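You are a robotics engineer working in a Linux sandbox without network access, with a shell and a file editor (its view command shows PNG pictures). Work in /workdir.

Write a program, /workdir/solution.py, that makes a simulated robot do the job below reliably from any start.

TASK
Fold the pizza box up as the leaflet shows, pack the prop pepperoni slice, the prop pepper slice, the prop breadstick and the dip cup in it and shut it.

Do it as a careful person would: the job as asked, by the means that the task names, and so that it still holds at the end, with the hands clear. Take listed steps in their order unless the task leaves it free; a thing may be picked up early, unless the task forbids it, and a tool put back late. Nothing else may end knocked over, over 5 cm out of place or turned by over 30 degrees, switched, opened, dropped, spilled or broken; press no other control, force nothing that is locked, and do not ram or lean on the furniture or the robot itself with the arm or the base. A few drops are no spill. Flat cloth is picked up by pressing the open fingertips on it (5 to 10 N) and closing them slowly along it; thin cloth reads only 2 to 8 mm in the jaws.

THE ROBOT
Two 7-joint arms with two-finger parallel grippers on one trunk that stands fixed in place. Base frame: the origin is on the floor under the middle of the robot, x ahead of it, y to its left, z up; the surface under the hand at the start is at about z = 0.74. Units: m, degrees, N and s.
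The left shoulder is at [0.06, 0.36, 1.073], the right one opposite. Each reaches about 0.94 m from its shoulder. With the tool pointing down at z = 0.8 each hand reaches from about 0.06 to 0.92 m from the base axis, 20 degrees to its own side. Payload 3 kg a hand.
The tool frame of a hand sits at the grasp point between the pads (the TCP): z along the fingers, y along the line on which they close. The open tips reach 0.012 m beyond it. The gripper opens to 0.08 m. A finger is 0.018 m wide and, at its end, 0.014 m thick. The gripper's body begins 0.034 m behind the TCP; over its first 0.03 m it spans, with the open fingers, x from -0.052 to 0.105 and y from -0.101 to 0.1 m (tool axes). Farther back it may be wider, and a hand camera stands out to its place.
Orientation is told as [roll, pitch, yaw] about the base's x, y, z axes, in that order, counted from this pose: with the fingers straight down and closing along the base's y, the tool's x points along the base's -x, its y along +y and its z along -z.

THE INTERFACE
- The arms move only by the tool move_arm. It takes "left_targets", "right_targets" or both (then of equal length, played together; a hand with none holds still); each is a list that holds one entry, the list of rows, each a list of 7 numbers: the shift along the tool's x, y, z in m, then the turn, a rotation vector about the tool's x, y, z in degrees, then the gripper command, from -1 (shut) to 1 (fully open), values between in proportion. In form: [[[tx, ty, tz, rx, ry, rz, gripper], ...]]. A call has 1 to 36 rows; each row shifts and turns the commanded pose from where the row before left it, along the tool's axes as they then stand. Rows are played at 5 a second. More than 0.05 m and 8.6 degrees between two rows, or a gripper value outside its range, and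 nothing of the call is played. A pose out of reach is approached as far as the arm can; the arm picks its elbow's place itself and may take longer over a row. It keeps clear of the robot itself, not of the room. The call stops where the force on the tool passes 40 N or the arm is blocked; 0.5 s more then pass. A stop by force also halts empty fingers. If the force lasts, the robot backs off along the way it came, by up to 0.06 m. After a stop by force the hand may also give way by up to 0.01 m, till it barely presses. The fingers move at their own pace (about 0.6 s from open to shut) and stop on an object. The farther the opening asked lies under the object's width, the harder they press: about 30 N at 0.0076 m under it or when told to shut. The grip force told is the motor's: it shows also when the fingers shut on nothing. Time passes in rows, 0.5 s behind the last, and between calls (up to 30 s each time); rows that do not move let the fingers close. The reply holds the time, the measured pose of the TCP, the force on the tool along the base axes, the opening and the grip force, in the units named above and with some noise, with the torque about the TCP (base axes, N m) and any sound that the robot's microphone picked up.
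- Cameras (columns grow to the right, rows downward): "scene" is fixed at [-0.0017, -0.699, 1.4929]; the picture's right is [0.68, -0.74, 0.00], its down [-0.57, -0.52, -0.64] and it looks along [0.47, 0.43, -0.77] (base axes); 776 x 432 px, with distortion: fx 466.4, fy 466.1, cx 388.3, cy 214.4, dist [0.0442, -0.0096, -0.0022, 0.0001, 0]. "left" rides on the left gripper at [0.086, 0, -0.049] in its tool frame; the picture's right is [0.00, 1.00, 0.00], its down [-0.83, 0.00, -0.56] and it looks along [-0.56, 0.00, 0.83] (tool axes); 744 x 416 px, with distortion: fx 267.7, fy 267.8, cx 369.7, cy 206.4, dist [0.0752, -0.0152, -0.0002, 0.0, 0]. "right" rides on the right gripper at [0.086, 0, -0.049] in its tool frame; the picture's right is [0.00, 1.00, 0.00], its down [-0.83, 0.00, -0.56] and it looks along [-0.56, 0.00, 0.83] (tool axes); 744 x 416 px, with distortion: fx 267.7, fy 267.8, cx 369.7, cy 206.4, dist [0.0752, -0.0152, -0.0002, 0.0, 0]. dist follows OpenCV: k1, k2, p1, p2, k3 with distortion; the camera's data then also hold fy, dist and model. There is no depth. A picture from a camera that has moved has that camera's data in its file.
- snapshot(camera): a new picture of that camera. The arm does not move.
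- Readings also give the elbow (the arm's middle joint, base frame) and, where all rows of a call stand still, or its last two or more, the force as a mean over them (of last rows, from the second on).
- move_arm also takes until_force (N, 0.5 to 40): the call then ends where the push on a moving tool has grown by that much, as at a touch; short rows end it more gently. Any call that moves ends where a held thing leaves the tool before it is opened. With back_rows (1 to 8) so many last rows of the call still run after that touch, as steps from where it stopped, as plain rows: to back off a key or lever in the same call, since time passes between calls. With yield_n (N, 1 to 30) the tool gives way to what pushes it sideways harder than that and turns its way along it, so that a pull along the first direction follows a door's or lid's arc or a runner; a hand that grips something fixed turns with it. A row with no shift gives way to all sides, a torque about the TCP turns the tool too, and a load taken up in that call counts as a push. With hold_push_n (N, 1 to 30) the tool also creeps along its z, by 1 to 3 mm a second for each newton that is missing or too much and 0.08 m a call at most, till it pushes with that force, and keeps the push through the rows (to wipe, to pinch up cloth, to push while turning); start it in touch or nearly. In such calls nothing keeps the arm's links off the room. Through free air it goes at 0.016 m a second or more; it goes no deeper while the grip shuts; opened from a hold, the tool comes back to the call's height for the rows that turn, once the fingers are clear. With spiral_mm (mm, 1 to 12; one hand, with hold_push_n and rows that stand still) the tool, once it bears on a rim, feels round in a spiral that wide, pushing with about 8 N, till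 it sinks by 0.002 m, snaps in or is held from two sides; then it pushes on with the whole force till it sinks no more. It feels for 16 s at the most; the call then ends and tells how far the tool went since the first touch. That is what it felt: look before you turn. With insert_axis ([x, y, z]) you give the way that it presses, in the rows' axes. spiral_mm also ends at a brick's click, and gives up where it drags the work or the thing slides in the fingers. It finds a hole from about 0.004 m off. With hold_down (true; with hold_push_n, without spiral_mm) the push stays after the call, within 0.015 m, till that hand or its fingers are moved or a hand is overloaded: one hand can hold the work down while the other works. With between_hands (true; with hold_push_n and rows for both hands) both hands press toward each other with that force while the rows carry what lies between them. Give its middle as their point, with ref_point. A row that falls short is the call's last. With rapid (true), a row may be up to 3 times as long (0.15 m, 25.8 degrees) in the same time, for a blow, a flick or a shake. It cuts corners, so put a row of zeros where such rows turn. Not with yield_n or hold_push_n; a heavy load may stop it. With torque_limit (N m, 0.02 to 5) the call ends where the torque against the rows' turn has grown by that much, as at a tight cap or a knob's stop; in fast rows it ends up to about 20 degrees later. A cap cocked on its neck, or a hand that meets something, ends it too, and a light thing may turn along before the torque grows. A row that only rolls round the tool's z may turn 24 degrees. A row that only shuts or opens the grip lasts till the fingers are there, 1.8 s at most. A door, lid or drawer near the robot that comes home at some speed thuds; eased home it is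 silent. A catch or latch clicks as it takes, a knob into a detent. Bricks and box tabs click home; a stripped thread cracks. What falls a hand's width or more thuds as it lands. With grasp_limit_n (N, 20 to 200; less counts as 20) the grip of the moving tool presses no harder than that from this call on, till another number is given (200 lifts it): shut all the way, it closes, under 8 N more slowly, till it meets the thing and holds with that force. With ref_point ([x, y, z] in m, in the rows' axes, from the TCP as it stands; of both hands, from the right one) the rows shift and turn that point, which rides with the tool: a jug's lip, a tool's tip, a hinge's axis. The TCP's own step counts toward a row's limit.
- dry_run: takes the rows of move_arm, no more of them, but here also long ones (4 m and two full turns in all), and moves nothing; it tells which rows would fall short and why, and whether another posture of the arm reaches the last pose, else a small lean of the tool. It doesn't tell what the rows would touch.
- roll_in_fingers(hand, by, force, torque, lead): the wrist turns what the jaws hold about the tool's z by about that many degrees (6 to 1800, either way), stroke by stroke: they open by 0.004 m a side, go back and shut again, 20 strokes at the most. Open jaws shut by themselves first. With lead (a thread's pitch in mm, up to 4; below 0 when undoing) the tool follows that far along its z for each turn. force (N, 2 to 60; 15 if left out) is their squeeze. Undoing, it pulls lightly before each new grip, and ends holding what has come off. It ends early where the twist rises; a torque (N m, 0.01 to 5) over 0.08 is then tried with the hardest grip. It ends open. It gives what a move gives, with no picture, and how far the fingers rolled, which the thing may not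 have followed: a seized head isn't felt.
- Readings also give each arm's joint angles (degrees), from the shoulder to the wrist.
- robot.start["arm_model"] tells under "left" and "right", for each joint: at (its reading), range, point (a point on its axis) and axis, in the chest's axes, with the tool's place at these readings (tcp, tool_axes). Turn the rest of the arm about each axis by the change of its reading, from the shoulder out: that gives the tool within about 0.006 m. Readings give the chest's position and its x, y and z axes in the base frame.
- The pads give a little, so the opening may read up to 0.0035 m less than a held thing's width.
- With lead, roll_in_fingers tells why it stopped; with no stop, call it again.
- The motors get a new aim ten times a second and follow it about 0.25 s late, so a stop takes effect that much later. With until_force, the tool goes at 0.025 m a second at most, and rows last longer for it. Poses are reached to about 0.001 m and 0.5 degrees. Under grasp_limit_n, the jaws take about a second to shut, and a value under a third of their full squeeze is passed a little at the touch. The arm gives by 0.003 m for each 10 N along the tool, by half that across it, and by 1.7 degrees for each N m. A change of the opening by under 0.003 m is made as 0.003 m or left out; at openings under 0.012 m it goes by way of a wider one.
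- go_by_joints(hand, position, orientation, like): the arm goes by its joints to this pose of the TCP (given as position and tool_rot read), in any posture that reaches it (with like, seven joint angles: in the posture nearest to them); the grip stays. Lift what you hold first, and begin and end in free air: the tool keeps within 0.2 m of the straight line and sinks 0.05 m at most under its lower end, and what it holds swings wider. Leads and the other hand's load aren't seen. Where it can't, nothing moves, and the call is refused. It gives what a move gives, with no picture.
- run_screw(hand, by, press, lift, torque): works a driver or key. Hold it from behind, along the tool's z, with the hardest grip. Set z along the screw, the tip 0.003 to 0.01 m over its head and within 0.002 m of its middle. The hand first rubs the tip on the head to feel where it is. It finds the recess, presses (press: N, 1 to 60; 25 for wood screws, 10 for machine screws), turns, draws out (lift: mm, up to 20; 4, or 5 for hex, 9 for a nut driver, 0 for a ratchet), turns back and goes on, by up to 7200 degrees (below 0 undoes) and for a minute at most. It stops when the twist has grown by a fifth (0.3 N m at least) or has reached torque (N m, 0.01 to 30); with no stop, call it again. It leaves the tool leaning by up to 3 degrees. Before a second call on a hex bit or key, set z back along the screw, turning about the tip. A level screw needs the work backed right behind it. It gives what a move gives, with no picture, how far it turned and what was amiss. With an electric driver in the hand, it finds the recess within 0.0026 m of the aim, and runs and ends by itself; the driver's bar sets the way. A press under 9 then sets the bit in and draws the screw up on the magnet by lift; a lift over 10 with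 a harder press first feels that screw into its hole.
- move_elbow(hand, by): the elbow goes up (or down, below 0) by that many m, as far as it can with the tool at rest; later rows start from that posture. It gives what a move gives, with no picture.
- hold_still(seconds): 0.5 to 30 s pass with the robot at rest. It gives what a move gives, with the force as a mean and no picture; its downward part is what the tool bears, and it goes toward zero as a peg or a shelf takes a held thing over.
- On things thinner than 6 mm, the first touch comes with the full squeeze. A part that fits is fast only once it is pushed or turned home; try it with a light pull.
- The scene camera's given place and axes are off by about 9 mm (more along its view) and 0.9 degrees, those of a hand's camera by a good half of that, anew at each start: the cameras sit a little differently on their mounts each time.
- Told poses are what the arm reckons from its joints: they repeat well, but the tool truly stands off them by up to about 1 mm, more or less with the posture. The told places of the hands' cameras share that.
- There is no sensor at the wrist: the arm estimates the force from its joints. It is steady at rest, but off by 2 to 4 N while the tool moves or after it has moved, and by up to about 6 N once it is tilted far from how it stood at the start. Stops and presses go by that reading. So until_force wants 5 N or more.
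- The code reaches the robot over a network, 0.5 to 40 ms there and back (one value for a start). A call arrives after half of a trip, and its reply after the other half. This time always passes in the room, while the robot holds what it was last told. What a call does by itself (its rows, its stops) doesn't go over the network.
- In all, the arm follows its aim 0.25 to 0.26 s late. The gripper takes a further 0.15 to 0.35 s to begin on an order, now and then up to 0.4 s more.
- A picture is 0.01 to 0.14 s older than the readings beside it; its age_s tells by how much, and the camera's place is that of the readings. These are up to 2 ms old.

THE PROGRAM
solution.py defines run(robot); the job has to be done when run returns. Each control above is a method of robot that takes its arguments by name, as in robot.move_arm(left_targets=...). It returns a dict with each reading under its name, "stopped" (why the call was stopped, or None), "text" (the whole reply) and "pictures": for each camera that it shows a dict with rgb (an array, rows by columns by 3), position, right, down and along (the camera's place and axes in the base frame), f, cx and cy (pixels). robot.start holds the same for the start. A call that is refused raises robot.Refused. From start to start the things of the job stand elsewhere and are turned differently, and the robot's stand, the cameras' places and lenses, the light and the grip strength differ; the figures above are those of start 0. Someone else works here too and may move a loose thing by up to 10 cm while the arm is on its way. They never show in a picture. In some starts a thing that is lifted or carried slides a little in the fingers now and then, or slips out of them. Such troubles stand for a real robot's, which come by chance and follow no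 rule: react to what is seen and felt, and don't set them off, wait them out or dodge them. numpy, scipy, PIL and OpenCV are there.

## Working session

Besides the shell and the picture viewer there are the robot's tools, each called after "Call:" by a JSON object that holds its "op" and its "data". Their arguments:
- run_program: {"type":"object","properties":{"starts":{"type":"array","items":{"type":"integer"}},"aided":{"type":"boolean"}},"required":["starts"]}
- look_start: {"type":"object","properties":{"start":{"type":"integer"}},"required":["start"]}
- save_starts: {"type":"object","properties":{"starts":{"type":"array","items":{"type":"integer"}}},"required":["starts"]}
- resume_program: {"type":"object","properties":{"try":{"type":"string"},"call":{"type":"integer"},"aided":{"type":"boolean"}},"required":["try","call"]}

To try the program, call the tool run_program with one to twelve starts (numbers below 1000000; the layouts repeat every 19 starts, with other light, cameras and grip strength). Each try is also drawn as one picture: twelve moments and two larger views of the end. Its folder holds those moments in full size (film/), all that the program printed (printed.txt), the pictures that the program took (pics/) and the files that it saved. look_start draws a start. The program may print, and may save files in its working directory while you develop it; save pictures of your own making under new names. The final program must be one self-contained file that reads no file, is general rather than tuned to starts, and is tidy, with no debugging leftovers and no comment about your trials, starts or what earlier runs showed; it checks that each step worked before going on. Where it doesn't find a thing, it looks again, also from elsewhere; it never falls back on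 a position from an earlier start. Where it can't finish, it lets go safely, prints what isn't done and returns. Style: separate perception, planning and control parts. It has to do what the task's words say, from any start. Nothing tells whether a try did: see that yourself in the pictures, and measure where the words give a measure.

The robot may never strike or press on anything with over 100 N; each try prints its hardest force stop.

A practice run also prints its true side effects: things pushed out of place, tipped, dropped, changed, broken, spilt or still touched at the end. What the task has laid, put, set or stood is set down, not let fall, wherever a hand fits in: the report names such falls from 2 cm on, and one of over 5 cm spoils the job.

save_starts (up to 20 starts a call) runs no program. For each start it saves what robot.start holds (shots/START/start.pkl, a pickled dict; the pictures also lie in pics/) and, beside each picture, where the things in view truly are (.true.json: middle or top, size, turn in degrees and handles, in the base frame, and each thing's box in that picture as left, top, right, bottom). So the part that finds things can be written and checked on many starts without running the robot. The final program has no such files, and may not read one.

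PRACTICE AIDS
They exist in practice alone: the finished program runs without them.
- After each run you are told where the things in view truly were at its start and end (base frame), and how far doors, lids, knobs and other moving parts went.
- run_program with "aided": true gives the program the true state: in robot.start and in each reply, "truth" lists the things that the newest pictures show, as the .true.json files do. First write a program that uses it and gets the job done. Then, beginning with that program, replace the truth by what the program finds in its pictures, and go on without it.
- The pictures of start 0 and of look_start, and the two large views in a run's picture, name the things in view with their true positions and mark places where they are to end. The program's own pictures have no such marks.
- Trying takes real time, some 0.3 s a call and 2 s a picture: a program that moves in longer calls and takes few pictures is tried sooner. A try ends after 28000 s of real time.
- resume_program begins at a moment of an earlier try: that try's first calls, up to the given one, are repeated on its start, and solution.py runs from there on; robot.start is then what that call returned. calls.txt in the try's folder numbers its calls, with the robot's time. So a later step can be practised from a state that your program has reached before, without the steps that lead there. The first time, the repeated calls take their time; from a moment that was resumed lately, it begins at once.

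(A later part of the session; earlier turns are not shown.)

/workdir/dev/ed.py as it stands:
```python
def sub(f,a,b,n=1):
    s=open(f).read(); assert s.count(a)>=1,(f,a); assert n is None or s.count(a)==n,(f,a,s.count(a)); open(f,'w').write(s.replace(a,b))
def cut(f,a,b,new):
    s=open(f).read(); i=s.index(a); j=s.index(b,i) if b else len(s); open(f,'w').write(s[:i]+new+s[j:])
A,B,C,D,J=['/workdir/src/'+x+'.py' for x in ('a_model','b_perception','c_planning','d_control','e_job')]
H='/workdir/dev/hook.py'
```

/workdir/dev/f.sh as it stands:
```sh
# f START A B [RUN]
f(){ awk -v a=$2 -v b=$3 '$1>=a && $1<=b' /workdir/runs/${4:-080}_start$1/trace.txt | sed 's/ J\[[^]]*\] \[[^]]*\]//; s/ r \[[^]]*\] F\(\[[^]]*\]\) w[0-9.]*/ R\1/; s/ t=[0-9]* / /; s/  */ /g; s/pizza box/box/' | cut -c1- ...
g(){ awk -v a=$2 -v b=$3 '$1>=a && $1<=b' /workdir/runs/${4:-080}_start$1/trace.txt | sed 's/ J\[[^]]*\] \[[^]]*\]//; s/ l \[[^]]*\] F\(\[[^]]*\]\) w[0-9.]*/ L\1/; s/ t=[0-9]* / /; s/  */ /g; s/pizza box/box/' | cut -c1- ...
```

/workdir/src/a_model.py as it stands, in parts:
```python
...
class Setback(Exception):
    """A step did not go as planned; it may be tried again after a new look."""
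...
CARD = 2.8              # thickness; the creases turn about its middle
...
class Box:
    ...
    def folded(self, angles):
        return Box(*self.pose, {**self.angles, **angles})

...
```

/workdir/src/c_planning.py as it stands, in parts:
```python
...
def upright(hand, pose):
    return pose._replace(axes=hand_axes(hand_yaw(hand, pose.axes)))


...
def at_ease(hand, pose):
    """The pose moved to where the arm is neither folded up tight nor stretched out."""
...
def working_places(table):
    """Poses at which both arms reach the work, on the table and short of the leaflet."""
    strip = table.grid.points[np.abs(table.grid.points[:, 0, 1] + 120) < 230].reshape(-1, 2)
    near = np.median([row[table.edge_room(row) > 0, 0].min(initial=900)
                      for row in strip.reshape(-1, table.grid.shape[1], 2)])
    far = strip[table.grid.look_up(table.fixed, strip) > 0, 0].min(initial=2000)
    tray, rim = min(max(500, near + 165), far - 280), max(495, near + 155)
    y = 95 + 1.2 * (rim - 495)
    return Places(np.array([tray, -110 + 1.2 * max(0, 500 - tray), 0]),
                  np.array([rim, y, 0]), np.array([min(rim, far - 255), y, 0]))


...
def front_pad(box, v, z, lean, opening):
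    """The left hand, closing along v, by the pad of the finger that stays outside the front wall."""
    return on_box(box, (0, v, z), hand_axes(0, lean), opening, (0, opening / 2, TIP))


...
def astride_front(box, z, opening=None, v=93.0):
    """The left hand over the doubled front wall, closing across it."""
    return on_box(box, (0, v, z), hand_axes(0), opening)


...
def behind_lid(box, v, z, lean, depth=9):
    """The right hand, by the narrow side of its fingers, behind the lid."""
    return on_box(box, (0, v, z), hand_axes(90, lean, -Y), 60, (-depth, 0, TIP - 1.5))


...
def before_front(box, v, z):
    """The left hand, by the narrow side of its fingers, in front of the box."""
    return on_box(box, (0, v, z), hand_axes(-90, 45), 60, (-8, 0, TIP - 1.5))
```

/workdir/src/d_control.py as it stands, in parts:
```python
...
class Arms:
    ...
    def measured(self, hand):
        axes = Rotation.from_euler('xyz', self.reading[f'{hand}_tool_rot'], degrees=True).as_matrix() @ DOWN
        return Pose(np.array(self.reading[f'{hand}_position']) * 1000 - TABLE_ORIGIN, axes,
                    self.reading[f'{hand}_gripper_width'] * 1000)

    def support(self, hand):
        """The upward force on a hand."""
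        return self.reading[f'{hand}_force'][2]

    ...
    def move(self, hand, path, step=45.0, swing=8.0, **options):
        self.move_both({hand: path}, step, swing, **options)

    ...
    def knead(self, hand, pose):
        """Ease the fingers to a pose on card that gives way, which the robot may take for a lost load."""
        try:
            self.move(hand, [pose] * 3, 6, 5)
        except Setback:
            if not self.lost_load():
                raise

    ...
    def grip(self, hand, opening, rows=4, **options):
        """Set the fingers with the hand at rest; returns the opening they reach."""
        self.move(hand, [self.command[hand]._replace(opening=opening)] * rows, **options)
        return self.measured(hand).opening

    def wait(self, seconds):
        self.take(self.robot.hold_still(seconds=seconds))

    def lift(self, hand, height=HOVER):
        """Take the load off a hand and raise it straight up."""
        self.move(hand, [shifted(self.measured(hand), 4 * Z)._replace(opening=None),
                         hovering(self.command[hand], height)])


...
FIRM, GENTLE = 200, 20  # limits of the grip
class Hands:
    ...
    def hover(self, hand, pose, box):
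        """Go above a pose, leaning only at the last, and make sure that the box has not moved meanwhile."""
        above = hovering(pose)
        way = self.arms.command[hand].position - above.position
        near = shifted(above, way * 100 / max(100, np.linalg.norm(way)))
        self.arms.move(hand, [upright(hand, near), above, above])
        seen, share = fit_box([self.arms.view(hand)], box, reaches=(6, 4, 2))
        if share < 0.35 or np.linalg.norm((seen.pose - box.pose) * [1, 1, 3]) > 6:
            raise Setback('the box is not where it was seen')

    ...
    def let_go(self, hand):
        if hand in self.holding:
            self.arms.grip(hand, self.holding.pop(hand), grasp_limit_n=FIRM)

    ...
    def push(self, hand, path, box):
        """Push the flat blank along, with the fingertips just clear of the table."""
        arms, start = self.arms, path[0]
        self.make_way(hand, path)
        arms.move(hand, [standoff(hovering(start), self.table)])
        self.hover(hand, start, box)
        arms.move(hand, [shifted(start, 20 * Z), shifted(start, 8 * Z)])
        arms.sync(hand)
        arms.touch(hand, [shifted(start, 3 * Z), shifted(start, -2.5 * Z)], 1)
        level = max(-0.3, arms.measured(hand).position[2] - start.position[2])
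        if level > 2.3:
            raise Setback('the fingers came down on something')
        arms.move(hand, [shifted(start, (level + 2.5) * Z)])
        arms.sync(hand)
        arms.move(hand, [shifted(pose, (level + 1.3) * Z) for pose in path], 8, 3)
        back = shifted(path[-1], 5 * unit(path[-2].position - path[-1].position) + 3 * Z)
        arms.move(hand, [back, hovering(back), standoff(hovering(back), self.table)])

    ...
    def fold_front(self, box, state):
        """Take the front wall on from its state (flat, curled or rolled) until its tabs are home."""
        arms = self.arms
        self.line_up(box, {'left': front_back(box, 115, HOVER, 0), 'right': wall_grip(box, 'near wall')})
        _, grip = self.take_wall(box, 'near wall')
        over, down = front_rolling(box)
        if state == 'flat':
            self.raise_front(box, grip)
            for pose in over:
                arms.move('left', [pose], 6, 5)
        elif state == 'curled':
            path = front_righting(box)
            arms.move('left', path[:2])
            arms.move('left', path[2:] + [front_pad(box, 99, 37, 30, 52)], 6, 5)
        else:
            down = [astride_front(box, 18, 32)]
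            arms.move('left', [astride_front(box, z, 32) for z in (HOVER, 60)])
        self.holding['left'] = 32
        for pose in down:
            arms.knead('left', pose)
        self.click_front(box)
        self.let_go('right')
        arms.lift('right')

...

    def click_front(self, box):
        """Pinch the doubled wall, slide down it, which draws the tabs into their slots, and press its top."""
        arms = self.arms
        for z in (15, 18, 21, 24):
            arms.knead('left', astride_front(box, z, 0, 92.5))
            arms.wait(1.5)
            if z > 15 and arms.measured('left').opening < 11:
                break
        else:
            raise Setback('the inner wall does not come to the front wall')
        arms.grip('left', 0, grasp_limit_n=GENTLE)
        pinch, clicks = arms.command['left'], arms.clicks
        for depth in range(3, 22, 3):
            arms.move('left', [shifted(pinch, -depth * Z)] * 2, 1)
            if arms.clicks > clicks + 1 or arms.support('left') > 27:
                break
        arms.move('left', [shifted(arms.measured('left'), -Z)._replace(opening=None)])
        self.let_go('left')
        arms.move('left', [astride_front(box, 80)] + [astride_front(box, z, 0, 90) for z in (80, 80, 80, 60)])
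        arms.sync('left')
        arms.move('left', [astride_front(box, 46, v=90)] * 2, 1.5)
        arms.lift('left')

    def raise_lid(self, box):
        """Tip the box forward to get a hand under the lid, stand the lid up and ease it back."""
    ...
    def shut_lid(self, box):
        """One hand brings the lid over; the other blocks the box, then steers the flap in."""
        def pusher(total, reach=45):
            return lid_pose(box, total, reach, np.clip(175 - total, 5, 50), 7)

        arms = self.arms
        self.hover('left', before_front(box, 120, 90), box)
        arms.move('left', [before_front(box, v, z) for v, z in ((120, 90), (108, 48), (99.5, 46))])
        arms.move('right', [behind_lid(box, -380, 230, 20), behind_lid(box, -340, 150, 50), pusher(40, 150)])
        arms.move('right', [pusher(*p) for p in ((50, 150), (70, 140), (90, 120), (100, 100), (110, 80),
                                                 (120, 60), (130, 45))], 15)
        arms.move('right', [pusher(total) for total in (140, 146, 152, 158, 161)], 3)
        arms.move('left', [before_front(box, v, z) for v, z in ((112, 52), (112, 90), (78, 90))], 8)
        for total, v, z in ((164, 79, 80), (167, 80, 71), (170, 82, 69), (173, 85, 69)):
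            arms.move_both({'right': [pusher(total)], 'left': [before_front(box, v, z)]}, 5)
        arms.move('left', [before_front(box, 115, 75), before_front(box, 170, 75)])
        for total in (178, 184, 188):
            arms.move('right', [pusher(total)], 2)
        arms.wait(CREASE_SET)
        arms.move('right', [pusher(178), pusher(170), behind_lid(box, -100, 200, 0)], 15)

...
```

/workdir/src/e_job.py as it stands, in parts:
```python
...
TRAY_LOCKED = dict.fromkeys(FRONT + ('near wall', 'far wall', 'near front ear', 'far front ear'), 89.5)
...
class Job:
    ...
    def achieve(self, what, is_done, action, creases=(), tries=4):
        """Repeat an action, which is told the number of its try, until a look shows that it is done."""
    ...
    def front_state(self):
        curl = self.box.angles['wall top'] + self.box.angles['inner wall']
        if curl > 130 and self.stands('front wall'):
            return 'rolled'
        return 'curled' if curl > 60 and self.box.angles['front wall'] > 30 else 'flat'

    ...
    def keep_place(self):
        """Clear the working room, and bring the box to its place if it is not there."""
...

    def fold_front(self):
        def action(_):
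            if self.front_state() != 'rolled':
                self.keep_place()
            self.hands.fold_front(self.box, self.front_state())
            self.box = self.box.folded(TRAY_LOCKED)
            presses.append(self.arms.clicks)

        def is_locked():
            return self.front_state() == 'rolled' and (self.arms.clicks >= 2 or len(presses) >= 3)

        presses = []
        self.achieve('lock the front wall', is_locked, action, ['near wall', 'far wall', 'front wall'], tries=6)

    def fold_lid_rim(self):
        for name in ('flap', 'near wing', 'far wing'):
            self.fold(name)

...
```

```bash
cd /workdir; . dev/f.sh; sed -n '/#398/,/#7[0-9][0-9]/p' runs/084_start21/looks.txt | cut -c1-130; f 21 425 460 084; echo; f 21 478 640 084 | grep -E "knead|click|front"
```

```text
#398 t396  q0.79 [ 507.4 -120.6   -1.1] err[0.9 0.8 0.2] NBE=85/88 FBE=88/89
   SETBACK 456 click_front:1465 t=444 l [509.1 -29.   35.9] F[-0.4  1.1 -1.5] w13.9 r [ 415.1 -177.    34.1] F[ 0.4 -0.5  2.3] w2.
#477 t458  q0.76 [ 511.1 -112.2   -2.3] err[0.3 0.7 0.3] Fr=52/52 Top=68/56 In=108/54 NS=73/85
#550 t521  q0.87 [ 512.7 -112.3   -2.4] err[0.8 0.6 0.1] Fr=96/90 Top=33/86 In=73/94 NS=89/90
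#625 t583  q0.94 [ 514.2 -112.1   -2.4] err[1.  0.6 0. ] Top=90/86 In=90/94
#646 t602  q0.96 [494.7  94.3   0.2] err[0.7 0.6 0.2] 
#696 t658  q0.97 [495.   93.7   0.1] err[0.9 0.4 0.1] Fl=78/79
#746 t720  q0.94 [493.9  93.6   1. ] err[0.9 0.2 0.3] NW=95/96
426 fold_front:1445 l [509.6 -40.3 55.6] F[-0.1 1.2 8. ] w34.8 R[ 2.5 -1.8 -0.5] Top=95 NFE=94 FFE=94 FS=90 
428 fold_front:1445 l [509.6 -39. 45.9] F[ 1.4 -0.6 9.1] w29.9 R[ 1.5 -0.8 0.4] box[ 509 -122 2 178] Top=98 In=34 FFE=92 
430 fold_front:1445 l [509.3 -38.6 36.8] F[-0.4 -1.4 6.7] w30.2 R[ 1.2 -0.3 -0.1] In=45 NFE=92 
432 fold_front:1445 l [510. -36.7 29.6] F[0. 0.6 7.9] w25.5 R[ 0.9 -2.2 0.8] In=57 
434 fold_front:1445 l [509.5 -34.9 28.4] F[ 0.1 -2.3 6.5] w23.8 R[0.9 0.2 0.3] In=60 NFE=90 FFE=90 
436 fold_front:1445 l [509.5 -34.7 28.4] F[-0.3 -2.5 4.8] w23.8 R[1.1 0.2 0.3] 
438 fold_front:1445 l [509.3 -33.1 28.7] F[-0.9 -2.8 4. ] w22.3 R[ 1.4 1. -1.6] In=64 Fr=89 Top=96 
440 fold_front:1445 l [509.2 -32.1 28.8] F[-1. -3.6 3.8] w21.5 R[ 1.6 2. -1.9] box[ 509 -120 2 179] In=68 Top=93 
442 click_front:1464 l [508.7 -31.8 29. ] F[-0.9 -4.6 3.4] w20.9 R[ 1.8 2.5 -2. ] In=70 
444 click_front:1465 l [508.7 -31.7 29. ] F[-0.8 -4.5 3.3] w20.9 R[ 1.6 2.7 -1.8] Top=90 
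446 click_front:1464 l [508.5 -29.9 30.7] F[-0.8 -3.8 0.2] w19.1 R[ 2.1 2.6 -0.5] In=80 Top=85 
448 click_front:1465 l [508.5 -29.8 30.7] F[-1. -3.4 0.4] w18.6 R[ 2. 2.5 -0.6] 
450 click_front:1464 l [508.7 -29.5 32.4] F[-0.9 -2.1 -1.7] w17.7 R[1.9 1.9 0.6] In=85 Top=82 
452 click_front:1465 l [508.9 -29.5 32.6] F[-1.2 -2. -1.5] w17.4 R[2.2 1.9 0.5] 
454 click_front:1464 l [509.2 -29.2 35.1] F[-1.2 -1.8 -2.7] w16.5 R[1. 1.7 1.9] box[ 509 -119 5 179] In=90 Top=78 Bk=2 
456 click_front:1465 l [509.1 -29. 35.9] F[-0.4 1.1 -1.5] w13.9 R[ 0.4 -0.5 2.3] In=98 Top=74 
458 let_go:1299 l [509. -29.6 36.2] F[-0.4 -2.8 0.3] w32.5 R[-0.6 1.2 1.5] In=85 Top=71 
460 let_go:1299 l [509.3 -29. 35.9] F[ 0.5 -1.1 0. ] w32.2 R[-0.7 -0.9 0.1] box[ 509 -113 1 179] In=77 Fr=87 

485 fold_front:1438 l [516.4 30.1 62.7] F[-0.1 -0.7 0.7] w69.6 R[-1.7 0.2 -0.1] FFE=88 
487 fold_front:1439 l [514.8 -30.1 60.5] F[1.2 1.6 1.4] w52.5 R[-1.4 -1.2 -0.2] box[ 512 -113 4 177] Fr=88 
489 fold_front:1445 l [515. -29.3 59.3] F[ 1.2 2.1 -2.1] w38.9 R[ 0. -2.4 2.4] 
491 fold_front:1445 l [515. -31.4 53.2] F[1.3 1.5 1.9] w35.1 R[-0.3 -0.9 0.9] box[ 512 -113 2 177] Top=63 In=59 
493 fold_front:1445 l [515.1 -29.3 43.9] F[2.9 1.5 4.2] w28.7 R[-0.5 -1.9 -0.3] In=70 Top=72 Fr=90 FFE=91 
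495 fold_front:1445 l [514.6 -29.1 35.2] F[1.6 2.3 4.4] w28.4 R[ 0.3 -1.3 -0.2] In=72 Top=77 
497 fold_front:1445 l [515. -27.9 26.9] F[1.8 1.3 2.5] w26.1 R[ 0.2 -1.4 0. ] In=76 Top=81 
499 fold_front:1445 l [514.8 -25.5 26.3] F[1.2 1.6 3.3] w21.2 R[-0.5 -2.3 0.2] In=81 
501 fold_front:1445 l [514.8 -25.9 27.2] F[ 1.5 2. -0.5] w22.9 R[-0.8 -1.9 0.9] FFE=90 
503 fold_front:1445 l [515.1 -24.4 27.6] F[ 0.6 0.9 -0.4] w19.7 R[-1.1 -1.8 1.6] In=83 
505 fold_front:1445 l [514.8 -22.7 27.7] F[-0.2 -0.4 1.6] w17.1 R[-0.5 -0.3 1.5] In=90 Top=78 
507 click_front:1464 l [514.8 -20.6 28.2] F[-0.5 2. 3.8] w11.0 R[ 0.1 -1.8 1.6] In=108 Top=69 
509 click_front:1465 l [515.1 -19.9 28.1] F[-0.6 3.3 4.6] w9.0 R[-0.4 -3.3 1.5] Top=71 
511 click_front:1464 l [515.2 -19.7 28.8] F[ 0.7 2.7 -1.5] w9.0 R[-0.8 -3.2 2.5] 
513 click_front:1465 l [515.2 -19.7 28.9] F[ 0.7 2.8 -1.5] w9.0 R[-0.8 -3.2 2.4] 
515 click_front:1470 l [515.2 -19.7 28.9] F[ 0.6 2.8 -1.4] w9.0 R[-0.7 -3.2 2.5] 
517 click_front:1473 l [515.3 -20.4 28.2] F[-0.1 4.1 3. ] w9.0 R[-0.7 -3.3 2. ] 
519 click_front:1473 l [515.4 -20.4 28.2] F[-0.5 5.1 9.6] w9.0 R[-0.1 -3.2 1.3] Bk=-0 
521 click_front:1473 l [515.4 -20.5 28.1] F[-2.7 6.9 16.3] w9.0 R[ 0. -3.1 1.2] 
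523 click_front:1473 l [515.5 -20.6 28.1] F[-4.3 8.2 21. ] w9.3 R[ 0.5 -3.3 1. ] 
525 click_front:1473 l [515.6 -20.6 27.1] F[-6.2 9.6 26.7] w9.3 R[ 0.6 -3.3 1. ] In=101 Top=80 heard: click, click
527 click_front:1476 l [515.8 -20.7 27.1] F[-0.4 5. 3.7] w9.3 R[-0.2 -3.6 2. ] 
531 click_front:1478 l [514.8 -23. 72.6] F[1. 0.2 0.5] w0.0 R[ 0.6 -0.8 2.1] 
533 click_front:1480 l [515.2 -23.8 66.4] F[-4.4 1.8 19.6] w0.0 R[ 1.8 -2. 1.3] Top=85 In=94 FS=89 
558 fold_front:1438 l [519.1 30.4 62.7] F[-0.8 -1.3 1.4] w69.6 R[-0.5 0.2 -0.2] 
560 fold_front:1439 l [516.2 -30.3 60.4] F[0.7 0.3 1.4] w51.6 R[-0.2 -1.6 -0.4] 
562 fold_front:1445 l [516.2 -29.4 58.9] F[ 0.3 -1.1 -0.8] w37.7 R[-0.6 -0.9 0. ] 
564 fold_front:1445 l [516.7 -31.3 52.2] F[-1.3 -0.6 1.9] w34.8 R[-1.1 0.8 -0.4] 
566 fold_front:1445 l [516.2 -29. 41.8] F[-0.1 -0.8 1.9] w29.9 R[-1.3 0.1 0.6] 
568 fold_front:1445 l [516.2 -28.9 34.6] F[ 0.1 -0.6 1.5] w29.9 R[-1.5 0.2 0.2] 
570 fold_front:1445 l [516.2 -27.8 25.8] F[0.1 0.3 1.8] w26.7 R[-0.5 -0.4 0. ] 
572 fold_front:1445 l [516.6 -25.5 25. ] F[-0.7 -0.5 1. ] w22.9 R[-0.8 -0.4 0.5] 
574 fold_front:1445 l [516.6 -25.3 27.1] F[-0.1 0. -0.8] w22.9 R[-1.1 0.1 0.6] 
576 fold_front:1445 l [516.7 -23.8 26.8] F[ 0.5 0.4 -0.9] w19.1 R[-0.6 -0.5 0.4] 
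578 fold_front:1445 l [516.7 -22.1 26.7] F[ 0.6 0.7 -0.2] w15.4 R[-1.4 -1.5 1.4] 
580 click_front:1464 l [517. -19.9 26.5] F[ 1.6 2. -0.2] w9.3 R[-2.8 -2.6 1.1] 
582 click_front:1465 l [517. -19.8 26.5] F[ 1.4 2. -0.2] w9.3 R[-2.6 -2.6 1.1] 
584 click_front:1464 l [517. -19.5 28.6] F[ 1.7 2.8 -3.1] w9.3 R[-2.6 -3.5 2.2] 
586 click_front:1465 l [517. -19.5 28.7] F[ 1.7 2.8 -3.1] w9.3 R[-2.5 -3.4 2.4] 
588 click_front:1470 l [517. -19.5 28.7] F[ 1.7 2.7 -3. ] w9.3 R[-2.6 -3.4 2.2] 
590 click_front:1473 l [516.5 -19.7 26.7] F[2. 2.8 0.4] w9.3 R[-1.1 -2. 1. ] 
592 click_front:1473 l [516.9 -20.2 26.5] F[0.8 4.1 6.3] w9.3 R[-0.8 -2.8 1. ] 
594 click_front:1473 l [516.7 -20.3 26.4] F[-1.2 5.9 12.5] w9.3 R[-0.7 -3. 1. ] 
596 click_front:1473 l [516.8 -20.4 26.4] F[-3.6 7.8 18.8] w9.3 R[-0.4 -3. 0.9] 
598 click_front:1473 l [516.9 -20.6 26.3] F[-7.2 8.4 25.6] w9.3 R[ 0.3 -2.9 0.9] 
600 click_front:1473 l [517.5 -20.6 25.5] F[-5.3 9. 29.7] w9.3 R[ 0.3 -3. 0.9] 
602 click_front:1476 l [517.3 -20.4 25.4] F[1.5 3.5 2.5] w9.3 R[-1.2 -2.6 1. ] 
606 click_front:1478 l [517.3 -23.5 72.8] F[ 1.1 -0.1 1.8] w0.0 R[-0.7 -0.3 0.1] 
608 click_front:1480 l [516.2 -23.7 66.4] F[-2. 0.4 20.3] w0.0 R[-0.5 -0.6 0. ] 
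```

```bash
cd /workdir; . dev/f.sh; f 33 495 520 084;  for s in 3 15 16 17 18 20 25 27 28 29; do echo -n "$s: "; grep -E "click_front:146[0-9]" runs/084_start$s/trace.txt | sed 's/.* l \[[^]]* \([0-9.]*\) *\] F\[[^]]*\] w\([0-9.]*\) r .*\]\(.*\)/z\1 w\2 \3;/' | head -6 | tr '\n' ' '; echo; done
```

```text
495 fold_front:1445 l [459.7 31.3 28.1] F[ 2.7 -1.8 6.8] w24.0 R[-0.8 1.3 -1.1] In=61 
497 fold_front:1445 l [459.3 31.5 28.2] F[ 1.4 -2.2 4.3] w24.0 R[-0.4 1.3 -2. ] 
499 fold_front:1445 l [458.9 33.1 28.4] F[ 1.2 -4.3 4.1] w22.7 R[ 0.4 2.9 -2. ] In=64 Fr=89 FFE=90 
501 fold_front:1445 l [458.9 34.5 28.7] F[ 0.2 -4.5 2.9] w21.6 R[ 0. 4. -1.6] box[ 459 -53 2 -179] In=69 Top=92 
503 click_front:1464 l [458.7 34.8 28.6] F[ 0.6 -5.9 3.4] w21.3 R[-0.2 5.1 -1.9] 
505 click_front:1465 l [458.7 35. 28.6] F[ 0.6 -5.6 3.9] w21.1 R[ 0.3 5. -2.2] In=71 
507 click_front:1464 l [459.1 35.9 30.4] F[-0.5 -3.6 1.2] w18.9 R[ 0.7 3.5 -1. ] In=80 Top=85 
509 click_front:1465 l [459.1 36. 30.4] F[-0.5 -3.3 1.3] w18.9 R[ 0.8 3.4 -1.1] 
511 click_front:1464 l [458.8 36.7 32.8] F[ 0.5 -3.5 -0.1] w17.5 R[-0.1 3.2 0.1] In=86 Top=81 
513 click_front:1465 l [458.9 36.8 32.9] F[ 0.5 -3.5 0.2] w17.3 R[0.5 2.9 0.3] 
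515 click_front:1464 l [459.4 37.2 36.1] F[ 1.5 -0.8 0.1] w13.8 R[0.5 1. 2.4] box[ 460 -53 5 -179] In=98 Top=74 
517 click_front:1465 l [459.4 37.2 36.1] F[ 1.6 -0.1 0. ] w13.5 R[0.1 0.8 2.6] 
519 let_go:1299 l [458.4 37.4 36.4] F[ 1.8 -0.5 0.9] w32.4 R[-0.1 1.4 1.7] In=100 Top=72 
3: z28.8 w9.0  In=109 Top=71 ; z28.8 w9.0  ; z29.7 w9.0  ; z29.7 w9.0  ; 
15: z28.9 w19.2  In=80 ; z29.4 w15.2  In=95 Top=75 FS=88 ; z30.8 w13.0  In=102 Top=71 ; z30.7 w12.4  In=104 ; z32.5 w9.0  In=108 ; z32.5 w9.0  ; 
16: z28.8 w9.0  In=111 Top=69 ; z28.8 w9.0  ; z28.8 w9.0  ; z28.9 w9.0  ; 
17: z29.5 w9.0  In=108 Top=72 ; z29.5 w9.0  ; z29.7 w9.0  ; z29.7 w9.0  ; 
18: z29.2 w16.5  In=90 Top=78 FS=89 ; z29.2 w15.7  In=94 Top=76 ; z30.7 w13.7  In=100 Top=72 ; z30.3 w9.0  In=108 ; 
20: z30.1 w8.9  In=109 Top=71 ; z w8.9  ; z30.1 w9.0  ; z30.1 w9.0  ; 
25: z28.7 w20.2  In=74 ; z28.7 w19.2  In=79 Top=85 ; z30.5 w17.9  In=85 Top=82 ; z30.6 w17.6  In=87 ; z32.3 w16.3  In=90 Top=78 ; z32.3 w16.3  ; 
27: z w8.8  In=109 Top=71 ; z w8.8  ; z w9.0  ; z w8.8  ; 
28: z29.9 w18.2  In=82 Top=83 ; z29.9 w17.8  ; z30.7 w9.1  In=108 Top=72 FS=88 ; z30.7 w9.1  ; 
29: z28.3 w9.2  In=103 Top=77 FS=89 ; z28.3 w9.2  ; z29.3 w9.2  ; z29.3 w9.2  ; 
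```

```bash
cd /workdir; . dev/f.sh; for s in 15 16 20 3; do echo == $s; g $s 0 2000 084 | grep -A12 "shut_lid" | tail -22 | head -16; done
```

```text
== 15
822 shut_lid:1508 L[-4.4 0.6 -0.6] r [ 419.2 -287.9 291.8] F[-0.4 -0.1 0.7] w79.6 box[ 487 94 1 -178] pepperoni[ 456 51 14 -178] pepper sl[451 132 14 
824 shut_lid:1509 L[-4. -0.1 -0.7] r [ 495.3 -175. 122.5] F[-1.7 -1.4 1.2] w59.6 dip cup[524 143 16 10] 
826 shut_lid:1510 L[-4.3 0. -0.6] r [489. 12.5 91.9] F[-0.8 -0.9 5. ] w59.6 Lid=40 Bk=90 FBE=90 
828 shut_lid:1512 L[-4.5 0.5 -0.7] r [488.5 30.2 78. ] F[ 0.3 -1.7 4.2] w59.6 Lid=72 
830 shut_lid:1513 L[-5.5 3.7 -1. ] r [488.7 28.8 78.2] F[-0.6 -2.3 2.2] w59.6 Fl=109 
832 shut_lid:1515 L[-5.2 2.8 -0.9] r [488.8 30.8 77. ] F[-2. -0.8 5.8] w59.6 Fl=113 Lid=74 
834 shut_lid:1515 L[-4.5 2. -1.5] r [488.4 32.2 75.2] F[-0.9 -1.2 5.6] w59.4 Lid=77 
836 shut_lid:1515 L[-5.4 3.8 -1.8] r [488.9 32.8 73. ] F[ 0.1 -4.4 7. ] w59.4 Lid=82 
838 shut_lid:1515 L[-4.7 6. -1.4] r [488.5 33.1 70.6] F[-2. -4.4 4.9] w59.6 Fl=98 Lid=85 Bk=89 
840 shut_lid:1516 L[-4.5 0. -1.9] r [488.3 34.3 70. ] F[-0.9 -0.9 3.4] w59.6 Fl=94 
842 shut_lid:1518 L[-4.3 0.3 -1.8] r [488.3 34.9 67.3] F[ 0.4 -0.5 6.7] w59.6 Lid=90 Fl=90 
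844 shut_lid:1518 L[-4.4 0. -1.8] r [488.5 35.4 66. ] F[-3. -3.2 13.1] w59.6 Bk=90 
846 shut_lid:1518 L[-4.5 0.2 -1.8] r [488.6 35.4 65.9] F[-3.1 -2.4 19.3] w59.6 
848 shut_lid:1519 L[-4.4 0.2 -1.7] r [489.1 35.5 65.7] F[-1.4 -1.5 18.8] w59.6 
850 shut_lid:1520 L[-4. 0.9 -1.4] r [489.2 -14.3 210.5] F[-0.6 0.3 0.1] w59.6 Fl=88 Bk=88 
852 go:1243 L[-4.6 -0.6 -1.3] r [490. -15.1 210.4] F[ 0.3 -0.9 0.8] w59.6 
== 16
1023 shut_lid:1508 L[-1.6 -0.4 0.3] r [ 419.8 -291.3 292.1] F[0.2 0.4 0.5] w80.1 pepper sl[ 456 129 14 -179] breadstic[532 60 14 0] dip cup[528 140 16
1025 shut_lid:1509 L[-1.2 -0.6 0.1] r [ 497.2 -178.7 122.6] F[-0.5 -3. 0.7] w59.9 
1027 shut_lid:1510 L[-1.2 -0.7 -0.3] r [492.9 9.5 92.5] F[-0.4 -2.5 4.8] w59.9 Lid=40 Bk=90 FBE=90 NBE=90 
1029 shut_lid:1512 L[-1.3 0. -0.2] r [492.9 27. 78.7] F[-0.7 -0.2 2.9] w59.9 Lid=71 
1031 shut_lid:1513 L[ 0. 1.7 -0.2] r [492.9 26.2 78.9] F[-0.6 -1.5 3.1] w60.2 Fl=109 
1033 shut_lid:1515 L[-0.2 1.7 0.1] r [493.1 27.4 77.3] F[-0.6 -1.1 3.7] w59.9 Fl=111 Lid=74 
1035 shut_lid:1515 L[-0.3 1. -0.2] r [493.2 29.1 75.2] F[ 0.8 -1.6 3.2] w59.9 Fl=113 Lid=78 
1037 shut_lid:1515 L[-0.1 1.3 -0.6] r [493.4 29.6 73.5] F[-3. -2.9 4.8] w59.9 Fl=110 Lid=81 
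1039 shut_lid:1515 L[-0.5 2.6 -0.5] r [493.4 30.2 71.8] F[-1.1 -3.8 5.2] w59.9 Fl=105 Lid=83 
1041 shut_lid:1516 L[-0.1 -1.1 -0.5] r [492.7 31.1 70.9] F[-0.3 -2. 3.5] w59.9 Fl=95 
1043 shut_lid:1518 L[-0.1 -0.8 -0.4] r [493. 31.5 67.3] F[-1.2 -0.3 4.6] w59.9 Lid=89 Fl=91 
1045 shut_lid:1518 L[-0.1 -0.7 -0.3] r [492.9 31.9 65.8] F[-3.5 -2.2 12.6] w59.9 Lid=92 Fl=89 
1047 shut_lid:1518 L[-0.1 -0.7 -0.4] r [493. 31.9 65.7] F[-3.3 -1.8 18.7] w59.9 
1049 shut_lid:1519 L[ 0. -0.8 -0.4] r [493.4 32.1 65.7] F[-2. -1. 18.5] w59.9 box[ 491 91 1 -179] 
1051 shut_lid:1520 L[-0.1 0.7 -0.3] r [493.4 -17.6 210.4] F[-0.1 1.2 0.4] w59.9 Bk=88 
1053 go:1243 L[-0.6 -2.2 0. ] r [494. -18.3 211. ] F[-0.4 0.6 0.1] w59.9 
== 20
773 shut_lid:1508 L[-1.9 2.9 3.5] r [ 417.4 -291.1 291.9] F[ 0.2 -1.9 0.6] w79.8 dip cup[524 139 16 152] 
775 shut_lid:1509 L[-1.1 1.3 -0.2] r [ 494.6 -178.2 122.7] F[ 0.7 -1.8 2. ] w59.8 
777 shut_lid:1510 L[-1.1 1.4 0.6] r [489.7 8.8 91.8] F[ 0.2 -1. 7.7] w59.7 Lid=39 Bk=90 FBE=90 
779 shut_lid:1512 L[-1.3 1.8 0.2] r [489.2 26.7 77.6] F[ 0.8 -3.2 3.9] w59.8 pepperoni[454 48 14 2] Lid=71 
781 shut_lid:1513 L[-2.1 5.1 2.5] r [489.3 25.8 77.8] F[ 0.1 -4. 4.3] w59.8 Fl=108 
783 shut_lid:1515 L[-1. 3.6 1.2] r [489.5 27.5 76.5] F[ 0.1 -4.1 4.7] w59.8 Fl=110 Lid=74 
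785 shut_lid:1515 L[-1.2 2.7 1.7] r [489.5 29. 75.2] F[-1.1 -4.1 4.5] w59.8 Fl=112 Lid=76 
787 shut_lid:1515 L[-1.5 3.2 1.7] r [489.5 29. 73.3] F[-1.1 -4.3 4.7] w59.8 Fl=108 Lid=81 Bk=89 
789 shut_lid:1515 L[-2.9 4.7 1.1] r [489.4 30. 70.7] F[-1. -5.2 4.4] w59.8 Fl=98 Lid=83 
791 shut_lid:1516 L[-3.5 1.2 2.1] r [489.5 30.9 70.2] F[ 0.2 -2.8 3.4] w59.7 Fl=93 
793 shut_lid:1518 L[-3.6 1.2 2.1] r [489.9 31.6 66.9] F[-0.8 -2.5 5.9] w59.7 Lid=90 Fl=90 
795 shut_lid:1518 L[-3.5 1.3 2.2] r [489.5 31.8 65.2] F[-0.2 -2.5 13.1] w59.7 Lid=93 Fl=88 
797 shut_lid:1518 L[-3.6 1.2 2.1] r [489.5 32.3 65. ] F[-1.8 -3.3 20.1] w59.7 
799 shut_lid:1519 L[-3.5 1.2 2.2] r [489.6 32.2 65. ] F[-1.1 -2.7 20.2] w59.7 
801 shut_lid:1520 L[-3. 2.1 3. ] r [489.4 -18.3 210. ] F[-0.2 0.1 -0.7] w59.8 
803 go:1243 L[-2.7 0.3 0.7] r [490.7 -19.1 210. ] F[ 0.4 -1.6 -0.2] w59.8 
== 3
798 shut_lid:1508 L[1. 0.2 1.1] r [ 424.3 -291.4 291.8] F[ 3.1 2.9 -1.7] w80.0 
800 shut_lid:1509 L[-0.4 0.2 2. ] r [ 500.2 -178. 123.5] F[-2. 0.3 -1.4] w60.0 box[ 489 91 1 -178] pepperoni[ 457 48 14 -178] pepper sl[454 128 14 2] 
802 shut_lid:1510 L[ 0.2 -0.1 1.5] r [492.9 8.9 91.5] F[-0.5 -2.7 2.8] w60.0 Lid=39 Bk=90 FBE=90 NBE=90 
804 shut_lid:1512 L[0. 0.6 1.6] r [492.1 27.1 78.1] F[2.5 1.1 0.3] w60.0 pepper sl[454 130 14 2] dip cup[526 142 16 -59] Lid=71 
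806 shut_lid:1513 L[-0.2 2.8 1.1] r [492.1 26.1 78.4] F[ 1.9 -1.3 0.8] w60.0 Fl=110 
808 shut_lid:1515 L[-0.1 1.9 1.5] r [491.8 28.1 77.5] F[ 1.2 -1.2 1.6] w60.0 Fl=113 Lid=73 
810 shut_lid:1515 L[1.7 2.5 1.1] r [491.7 29.7 75. ] F[1.3 0. 1.8] w60.0 Lid=76 
812 shut_lid:1515 L[-0.3 2.1 1.2] r [491.7 29.6 73.5] F[2.6 0.7 2.4] w59.8 Fl=110 Lid=81 
814 shut_lid:1515 L[0.6 2.5 1.2] r [491.7 30.6 71.9] F[3.2 0.6 2.8] w59.8 Fl=104 
816 shut_lid:1516 L[ 0.2 -0.4 1.3] r [491.2 31.1 70.8] F[3. 1.4 1.3] w60.0 Lid=83 Fl=95 
818 shut_lid:1518 L[ 0.6 -0.7 1.3] r [491.2 31.6 67.3] F[3.6 1.9 2.3] w60.0 Lid=90 Fl=91 
820 shut_lid:1518 L[ 0.5 -0.6 1.3] r [491.4 31.7 66. ] F[ 2.4 -0.8 10.7] w60.0 Lid=92 Fl=89 
822 shut_lid:1518 L[ 0.3 -0.7 1.4] r [491.5 31.8 65.8] F[ 2. 1.3 17.2] w60.0 
824 shut_lid:1519 L[ 0.3 -0.7 1.4] r [491.8 31.9 65.9] F[ 3.1 1.3 16.8] w60.0 pepperoni[ 457 50 14 -177] breadstic[ 532 62 14 -178] 
826 shut_lid:1520 L[ 0.8 -0.1 0.3] r [493.2 -16.5 210.2] F[ 2.1 2.8 -3.2] w60.0 
828 go:1243 L[ 0.1 -0.7 1.3] r [493.7 -16.9 209.9] F[ 2.5 2. -2.8] w60.0 
```

```bash
cd /workdir; cat > /tmp/e1.py <<'E'
import sys; sys.path.insert(0,'/workdir/dev')
from ed import *
sub(D,"""        if level > 2.3:
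            raise Setback('the fingers came down on something')""","""        if level > CARD:
            raise Setback('the fingers came down on something')""")
sub(D,"""        if level > 2.3:
            raise Setback('the finger came down on the card')""","""        if level > CARD + 0.4:
            raise Setback('the finger came down on the card')""")
sub(D,"self.arms.move(hand, [upright(hand, near), above, above])","self.arms.move(hand, [at_ease(hand, upright(hand, near)), above, above])")
sub(C,"-110 + 1.2 * max(0, 500 - tray)","np.interp(tray, [430, 500], [0, -110])")
cut(D,"    def click_front(self, box):","        arms.grip('left', 0, grasp_limit_n=GENTLE)",'''    def pinch_front(self, box):
        """Squeeze the inner wall to the front wall, drawing it up so that its tabs clear the bottom."""
        arms = self.arms
        for _ in range(3):
            for z in (15, 18, 21, 24):
                arms.knead('left', astride_front(box, z, 0, 92.5))
                arms.wait(1.5)
                if z > 15 and arms.measured('left').opening < 11:
                    return
            for z, opening in ((24, 21), (15, 21), (15, 15)):
                arms.knead('left', front_pad(box, 98.5, z, 0, opening))
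        raise Setback('the inner wall does not come to the front wall')

    def click_front(self, box):
        """Slide down the pinched wall, which draws the tabs into their slots, and press its top."""
        arms = self.arms
''')
sub(D,"""        self.click_front(box)
        self.let_go('right')""","""        self.pinch_front(box)
        self.click_front(box)
        self.let_go('right')""")
sub(D,"""        arms.move('left', [astride_front(box, 46, v=90)] * 2, 1.5)
""","""        arms.move('left', [astride_front(box, 46, v=90)] * 2, 1.5)
        if arms.support('left') < 8:
            raise Setback('the front wall does not stand')
""")
sub(D,"""        arms.move('right', [pusher(178), pusher(170), behind_lid(box, -100, 200, 0)], 15)""",
"""        arms.move('right', [pusher(170), pusher(174, 165)], 15)
        arms.move('right', [pusher(183, 165)] * 3, 3)
        arms.lift('right', 200)""")
cut(J,"    def fold_front(self):","    def fold_lid_rim",'''    def fold_front(self):
        def action(_):
            if self.front_state() != 'rolled':
                self.keep_place()
            self.hands.fold_front(self.box, self.front_state())
            self.box = self.box.folded(TRAY_LOCKED)
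            presses.append(self.arms.clicks)
            if self.arms.clicks >= 2:
                loose.clear()

        def is_locked():
            return not loose or (len(presses) >= 3 and self.front_state() == 'rolled')

        presses, loose = [], ['near wall', 'far wall', 'front wall']
        self.achieve('lock the front wall', is_locked, action, loose, tries=6)

''')
E
python /tmp/e1.py; cat dev/ed.py; sed -n '/def pinch_front/,/def raise_lid/p' src/d_control.py; cat dev/hook.py dev/build.py; ls dev
```

```text
def sub(f,a,b,n=1):
    s=open(f).read(); assert s.count(a)>=1,(f,a); assert n is None or s.count(a)==n,(f,a,s.count(a)); open(f,'w').write(s.replace(a,b))
def cut(f,a,b,new):
    s=open(f).read(); i=s.index(a); j=s.index(b,i) if b else len(s); open(f,'w').write(s[:i]+new+s[j:])
A,B,C,D,J=['/workdir/src/'+x+'.py' for x in ('a_model','b_perception','c_planning','d_control','e_job')]
H='/workdir/dev/hook.py'
    def pinch_front(self, box):
        """Squeeze the inner wall to the front wall, drawing it up so that its tabs clear the bottom."""
        arms = self.arms
        for _ in range(3):
            for z in (15, 18, 21, 24):
                arms.knead('left', astride_front(box, z, 0, 92.5))
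                arms.wait(1.5)
                if z > 15 and arms.measured('left').opening < 11:
                    return
            for z, opening in ((24, 21), (15, 21), (15, 15)):
                arms.knead('left', front_pad(box, 98.5, z, 0, opening))
        raise Setback('the inner wall does not come to the front wall')

    def click_front(self, box):
        """Slide down the pinched wall, which draws the tabs into their slots, and press its top."""
        arms = self.arms
        arms.grip('left', 0, grasp_limit_n=GENTLE)
        pinch, clicks = arms.command['left'], arms.clicks
        for depth in range(3, 22, 3):
            arms.move('left', [shifted(pinch, -depth * Z)] * 2, 1)
            if arms.clicks > clicks + 1 or arms.support('left') > 27:
                break
        arms.move('left', [shifted(arms.measured('left'), -Z)._replace(opening=None)])
        self.let_go('left')
        arms.move('left', [astride_front(box, 80)] + [astride_front(box, z, 0, 90) for z in (80, 80, 80, 60)])
        arms.sync('left')
        arms.move('left', [astride_front(box, 46, v=90)] * 2, 1.5)
        if arms.support('left') < 8:
            raise Setback('the front wall does not stand')
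        arms.lift('left')

    def raise_lid(self, box):


# ---- development hook ----
import pickle, time, traceback, os
np.set_printoptions(precision=1, suppress=True, linewidth=200)
TN={'left side':'far wall','right side':'near wall','left front ear':'far front ear','right front ear':'near front ear','left back ear':'far back ear','right back ear':'near back ear','front wall':'front wall','wall top':'wall top','inner wall':'inner wall','back wall':'back wall','lid':'lid','left lid wing':'far wing','right lid wing':'near wing','lid flap':'flap'}
AB=dict(zip(TN.values(),'FS NS FFE NFE FBE NBE Fr Top In Bk Lid FW NW Fl'.split()))
TP={'far wall':(91.5,0),'near wall':(-91.5,0),'front wall':(0,96.5),'back wall':(0,-96.5),'lid':(0,-147.5),'wall top':(0,147.7),'inner wall':(0,154.4),'flap':(0,-330),'far wing':(86.9,-239.5),'near wing':(-86.9,-239.5),
 'far back ear':(117.7,-93.2),'near back ear':(-117.7,-93.2),'far front ear':(117.7,93.2),'near front ear':(-117.7,93.2)}
class Spy:
    def __init__(s,r,n0=0):
        s.r=r; s.start=r.start; s.Refused=r.Refused; s.n=n0; s.th={}; s.ang=dict.fromkeys(CREASES,0.); s.log=[]; s.w={}; s.trace=[]; s.clock=0; s.told={}; s.aided='truth' in r.start
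    def __getattr__(s,name):
        f=getattr(s.r,name)
        def g(**kw):
            o=f(**kw); s.n+=1
            if name=='snapshot':
                for t in o.get('truth',[]):
                    s.th[t['name']]=t
                    if t['name'][10:] in TN and 'now' in t: s.ang[TN[t['name'][10:]]]=t['now']
                s.log.append((s.n,kw['camera'],o.get('truth'),dict(s.w)))
            else:
                s.clock=o.get('clock',s.clock); s.w={k:v for k,v in o.items() if k.startswith(('left_','right_'))}
                fr=[x for x in traceback.extract_stack()[:-1] if x.name not in ('touch','move','move_both','grip','wait','knead','<module>')][-1]
                n=s.n; ch=''
                if s.aided and FULL:
                    for t in s.r.dry_run(left_targets=[[[0.]*7]]).get('truth',[]):
                        k=TN.get(t['name'][10:])
                        if k and 'now' in t:
                            s.ang[k]=t['now']
                            if abs(t['now']-s.told.get(k,0))>1.5: s.told[k]=t['now']; ch+=f" {AB[k]}={t['now']:.0f}"
                        elif 'centre' in t and (t['name']=='pizza box' or not t['name'].startswith(('pizza','leaf'))):
                            c=np.array([*(np.array(t['centre'])*1000-TABLE_ORIGIN),t.get('yaw',0)]); k=t['name'].replace('prop ','')[:9]
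                            if np.abs(wrap(c-s.told.get(k,0*c))).max()>1.5: s.told[k]=c; ch+=f" {k}{np.int32(np.round(c))}"
                    s.n+=1
                s.trace.append(f"{n} {fr.name}:{fr.lineno} t={s.clock:.0f} "+' '.join(f"{h[0]} {np.array(o[h+'_position'])*1000-TABLE_ORIGIN} F{np.array(o[h+'_force'])} w{o[h+'_gripper_width']*1000:.1f}" for h in HANDS)+' J'+' '.join(str(np.int32(np.round(o[h+'_joint angles']))).replace('  ',' ').replace('  ',' ') for h in HANDS)+ch+' '+' | '.join(l for l in o['text'].split('\n') if l.strip() and not l.startswith(('left_','right_','clock','chest','right joints','left joints','stops so far')))[:200])
            return o
        return g
    def true_box(s):
        b0=Box(0,0,0,s.ang); fr=b0.frames(); a=[];b=[]
        for n,t in s.th.items():
            k=TN.get(n[10:])
            if n=='pizza box': a.append((0,0)); b.append(t['centre'][:2])
            elif k and 'pivot' in t: R,o=fr[PANELS[k].parent]; a.append((R@[*TP[k],1.4]+o)[:2]); b.append(t['pivot'][:2])
        if len(a)<3: return None
        a=np.array(a,float); b=np.array(b)*1000; a0=a-a.mean(0); b0=b-b.mean(0)
        y=np.degrees(np.arctan2((a0[:,0]*b0[:,1]-a0[:,1]*b0[:,0]).sum(),(a0*b0).sum()))
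        return Box(*(b.mean(0)-turn(Z,y)[:2,:2]@a.mean(0)),y,s.ang)
def note(line): open('looks.txt','a').write(line+'\n')
def run(robot):
    st=pickle.load(open(RESUME,'rb')) if RESUME else None
    spy=Spy(robot,st['n'] if st else 0); t0=time.time()
    if st: spy.start=spy.hold_still(seconds=0.5); spy.ang=st['ang']
    job=Job(spy); cur=[0]; shown={}; shares=[]
    if st:
        job.arms.mounts[:]=st['mounts']; job.box=Box(*st['pose'],st['angles']); job.table=Table.__new__(Table); job.table.__dict__.update(st['table']); job.table.grid=Grid((550,-100),800,4.0)
        job.hands.table=job.table; job.places=working_places(job.table); job.props={k:Prop(*p) for k,p in st['props'].items()}; job.packed=set(st['packed']); job.props.update({k:Prop(*p,CARD) for k,p in st['packed'].items()} if isinstance(st['packed'],dict) else {}); job.arms.clicks=st['clicks']
        shown.update(job.box.angles)
    def save():
        tb={k:(np.float16(v) if k.startswith('from') else v) for k,v in job.table.__dict__.items() if k!='grid'}
        if not os.path.exists('table.pkl'): pickle.dump(tb,open('table.pkl','wb'))
        pickle.dump(dict(n=spy.n,ang=spy.ang,mounts=job.arms.mounts,pose=job.box.pose,angles=job.box.angles,props={k:tuple(p) for k,p in job.props.items()},packed=set(job.packed),clicks=job.arms.clicks,step=cur[0]),open(f'state_{spy.n}.pkl','wb'))
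    def report(tag):
        tb=spy.true_box(); b=job.box
        ch=[c for c in CREASES if abs(b.angles[c]-shown.get(c,0))>8 or (tb and abs(b.angles[c]-tb.angles[c])>12)]; shown.update({c:b.angles[c] for c in ch})
        line=f"#{spy.n} t{spy.clock:.0f} {tag} q{shares[-1] if shares else 0:.2f} {b.pose}"+(f" err{b.pose-tb.pose} " if tb else ' ')+' '.join(f"{AB[c]}={b.angles[c]:.0f}"+(f"/{tb.angles[c]:.0f}" if tb else '') for c in ch)
        note(line)
        save()
    look,est=job.look,job.estimate
    def estimate(*a):
        r=est(*a); shares.append(r[1]); return r
    def look2(*c,**k):
        spy.th={}; look(*c,**k); report('')
    job.look,job.estimate=look2,estimate
    park=job.park
    def park2(kind,grasp):
        prop=job.props[kind]; park(kind,grasp); note(f'  park {kind[:9]} {prop.pose}->{job.props[kind].pose[:2]}'+('' if grasp.upright else f' {grasp.hand} lean w{grasp.width}'))
    job.park=park2
    bo=job.hands.back_off
    def bo2():
        note('   SETBACK '+spy.trace[-1][:400]); bo()
    job.hands.back_off=bo2
    ach=job.achieve
    job.achieve=lambda what,is_done,action,creases=(),tries=4: ach(what,is_done,action,creases,min(tries,TRIES) if creases else tries)
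    pi=job.put_in; job.put_in=lambda k: None if k in job.packed else pi(k)
    PATCH(job,spy)
    steps=job.steps()
    try:
        for i,(name,step) in enumerate(steps):
            if st and i<st['step']: continue
            cur[0]=i; step(); cur[0]=i+1
            if i<2: report(name[:4]+f' mounts {job.arms.mounts.ravel()}'*(i==1)+f' places {job.places[0][0]}'*(i==0))
            else: save()
            if i==STOP: break
        else: print('ALL DONE')
    except (Setback,Unfinished) as e:
        print('STOPPED',name,':',e); job.hands.back_off()
    except SystemExit: pass
    except Exception: print(traceback.format_exc()[-1200:])
    print(f'clicks {job.arms.clicks} cpu {time.process_time():.0f} real {time.time()-t0:.0f}s')
    open('trace.txt','w').write('\n'.join(spy.trace)); pickle.dump(spy.log,open('truth.pkl','wb'))
def PATCH(job,spy): pass
#!/usr/bin/env python
"""build.py final | build.py dev [stop=N] [resume=RUN:N] [patch=file]"""
import sys,glob,pickle,zlib,base64,os
src=''.join(open(f).read() for f in sorted(glob.glob('/workdir/src/*.py')))
if sys.argv[1]=='dev':
    o=dict(a.split('=') for a in sys.argv[2:])
    hook=open('/workdir/dev/hook.py').read(); res='None'
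    if 'resume' in o:
        r,*k,n=o['resume'].split(':'); d=glob.glob(f'/workdir/runs/{r}_start{k[0] if k else "*"}')[0]
        st=pickle.load(open(f'{d}/state_{n}.pkl','rb')); st['table']=pickle.load(open(f'{d}/table.pkl','rb'))
        res=repr(base64.b64encode(zlib.compress(pickle.dumps(st))).decode()); print(os.path.basename(d),n,'step',st['step'])
    hook=hook.replace("pickle.load(open(RESUME,'rb'))","pickle.loads(__import__('zlib').decompress(__import__('base64').b64decode(RESUME)))")
    src+=hook+f"STOP={o.get('stop',99)}\nTRIES={o.get('tries',99)}\nFULL={o.get('full',1)}\n"+(open('/workdir/dev/'+o['patch']).read() if 'patch' in o else '')+f"\nRESUME={res}\n"
compile(src,'solution.py','exec'); open('/workdir/solution.py','w').write(src); print(src.count('\n'),'lines')
base.py
build.py
e1.py
e10.py
e11.py
e12.py
e2.py
e3.py
e4.py
e5.py
e6.py
e7.py
e8.py
e9.py
e_sides.py
ed.py
f.sh
fold.py
gap.py
geo.py
hook.py
kin.py
lay.py
mos.py
ov.py
p_data.py
p_dry.py
p_firm.py
p_lock.py
p_probe.py
p_snap.py
push_all.py
push_sim.py
show.py
st.py
t1.py
t2.py
t3.py
t4.py
t_inbox.py
t_ring.py
tab.py
tabs.py
tools.py
tr.py
```

```bash
cd /workdir; python - <<'E'
import sys; sys.path.insert(0,'/workdir/dev')
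from ed import *
sub(D,"before_front(box, 115, 75), before_front(box, 170, 75)]","before_front(box, 115, 75), before_front(box, 230, 100)]")
E
python dev/build.py dev stop=4 resume=084:33:459
```

```text
084_start33 459 step 4
2013 lines
```

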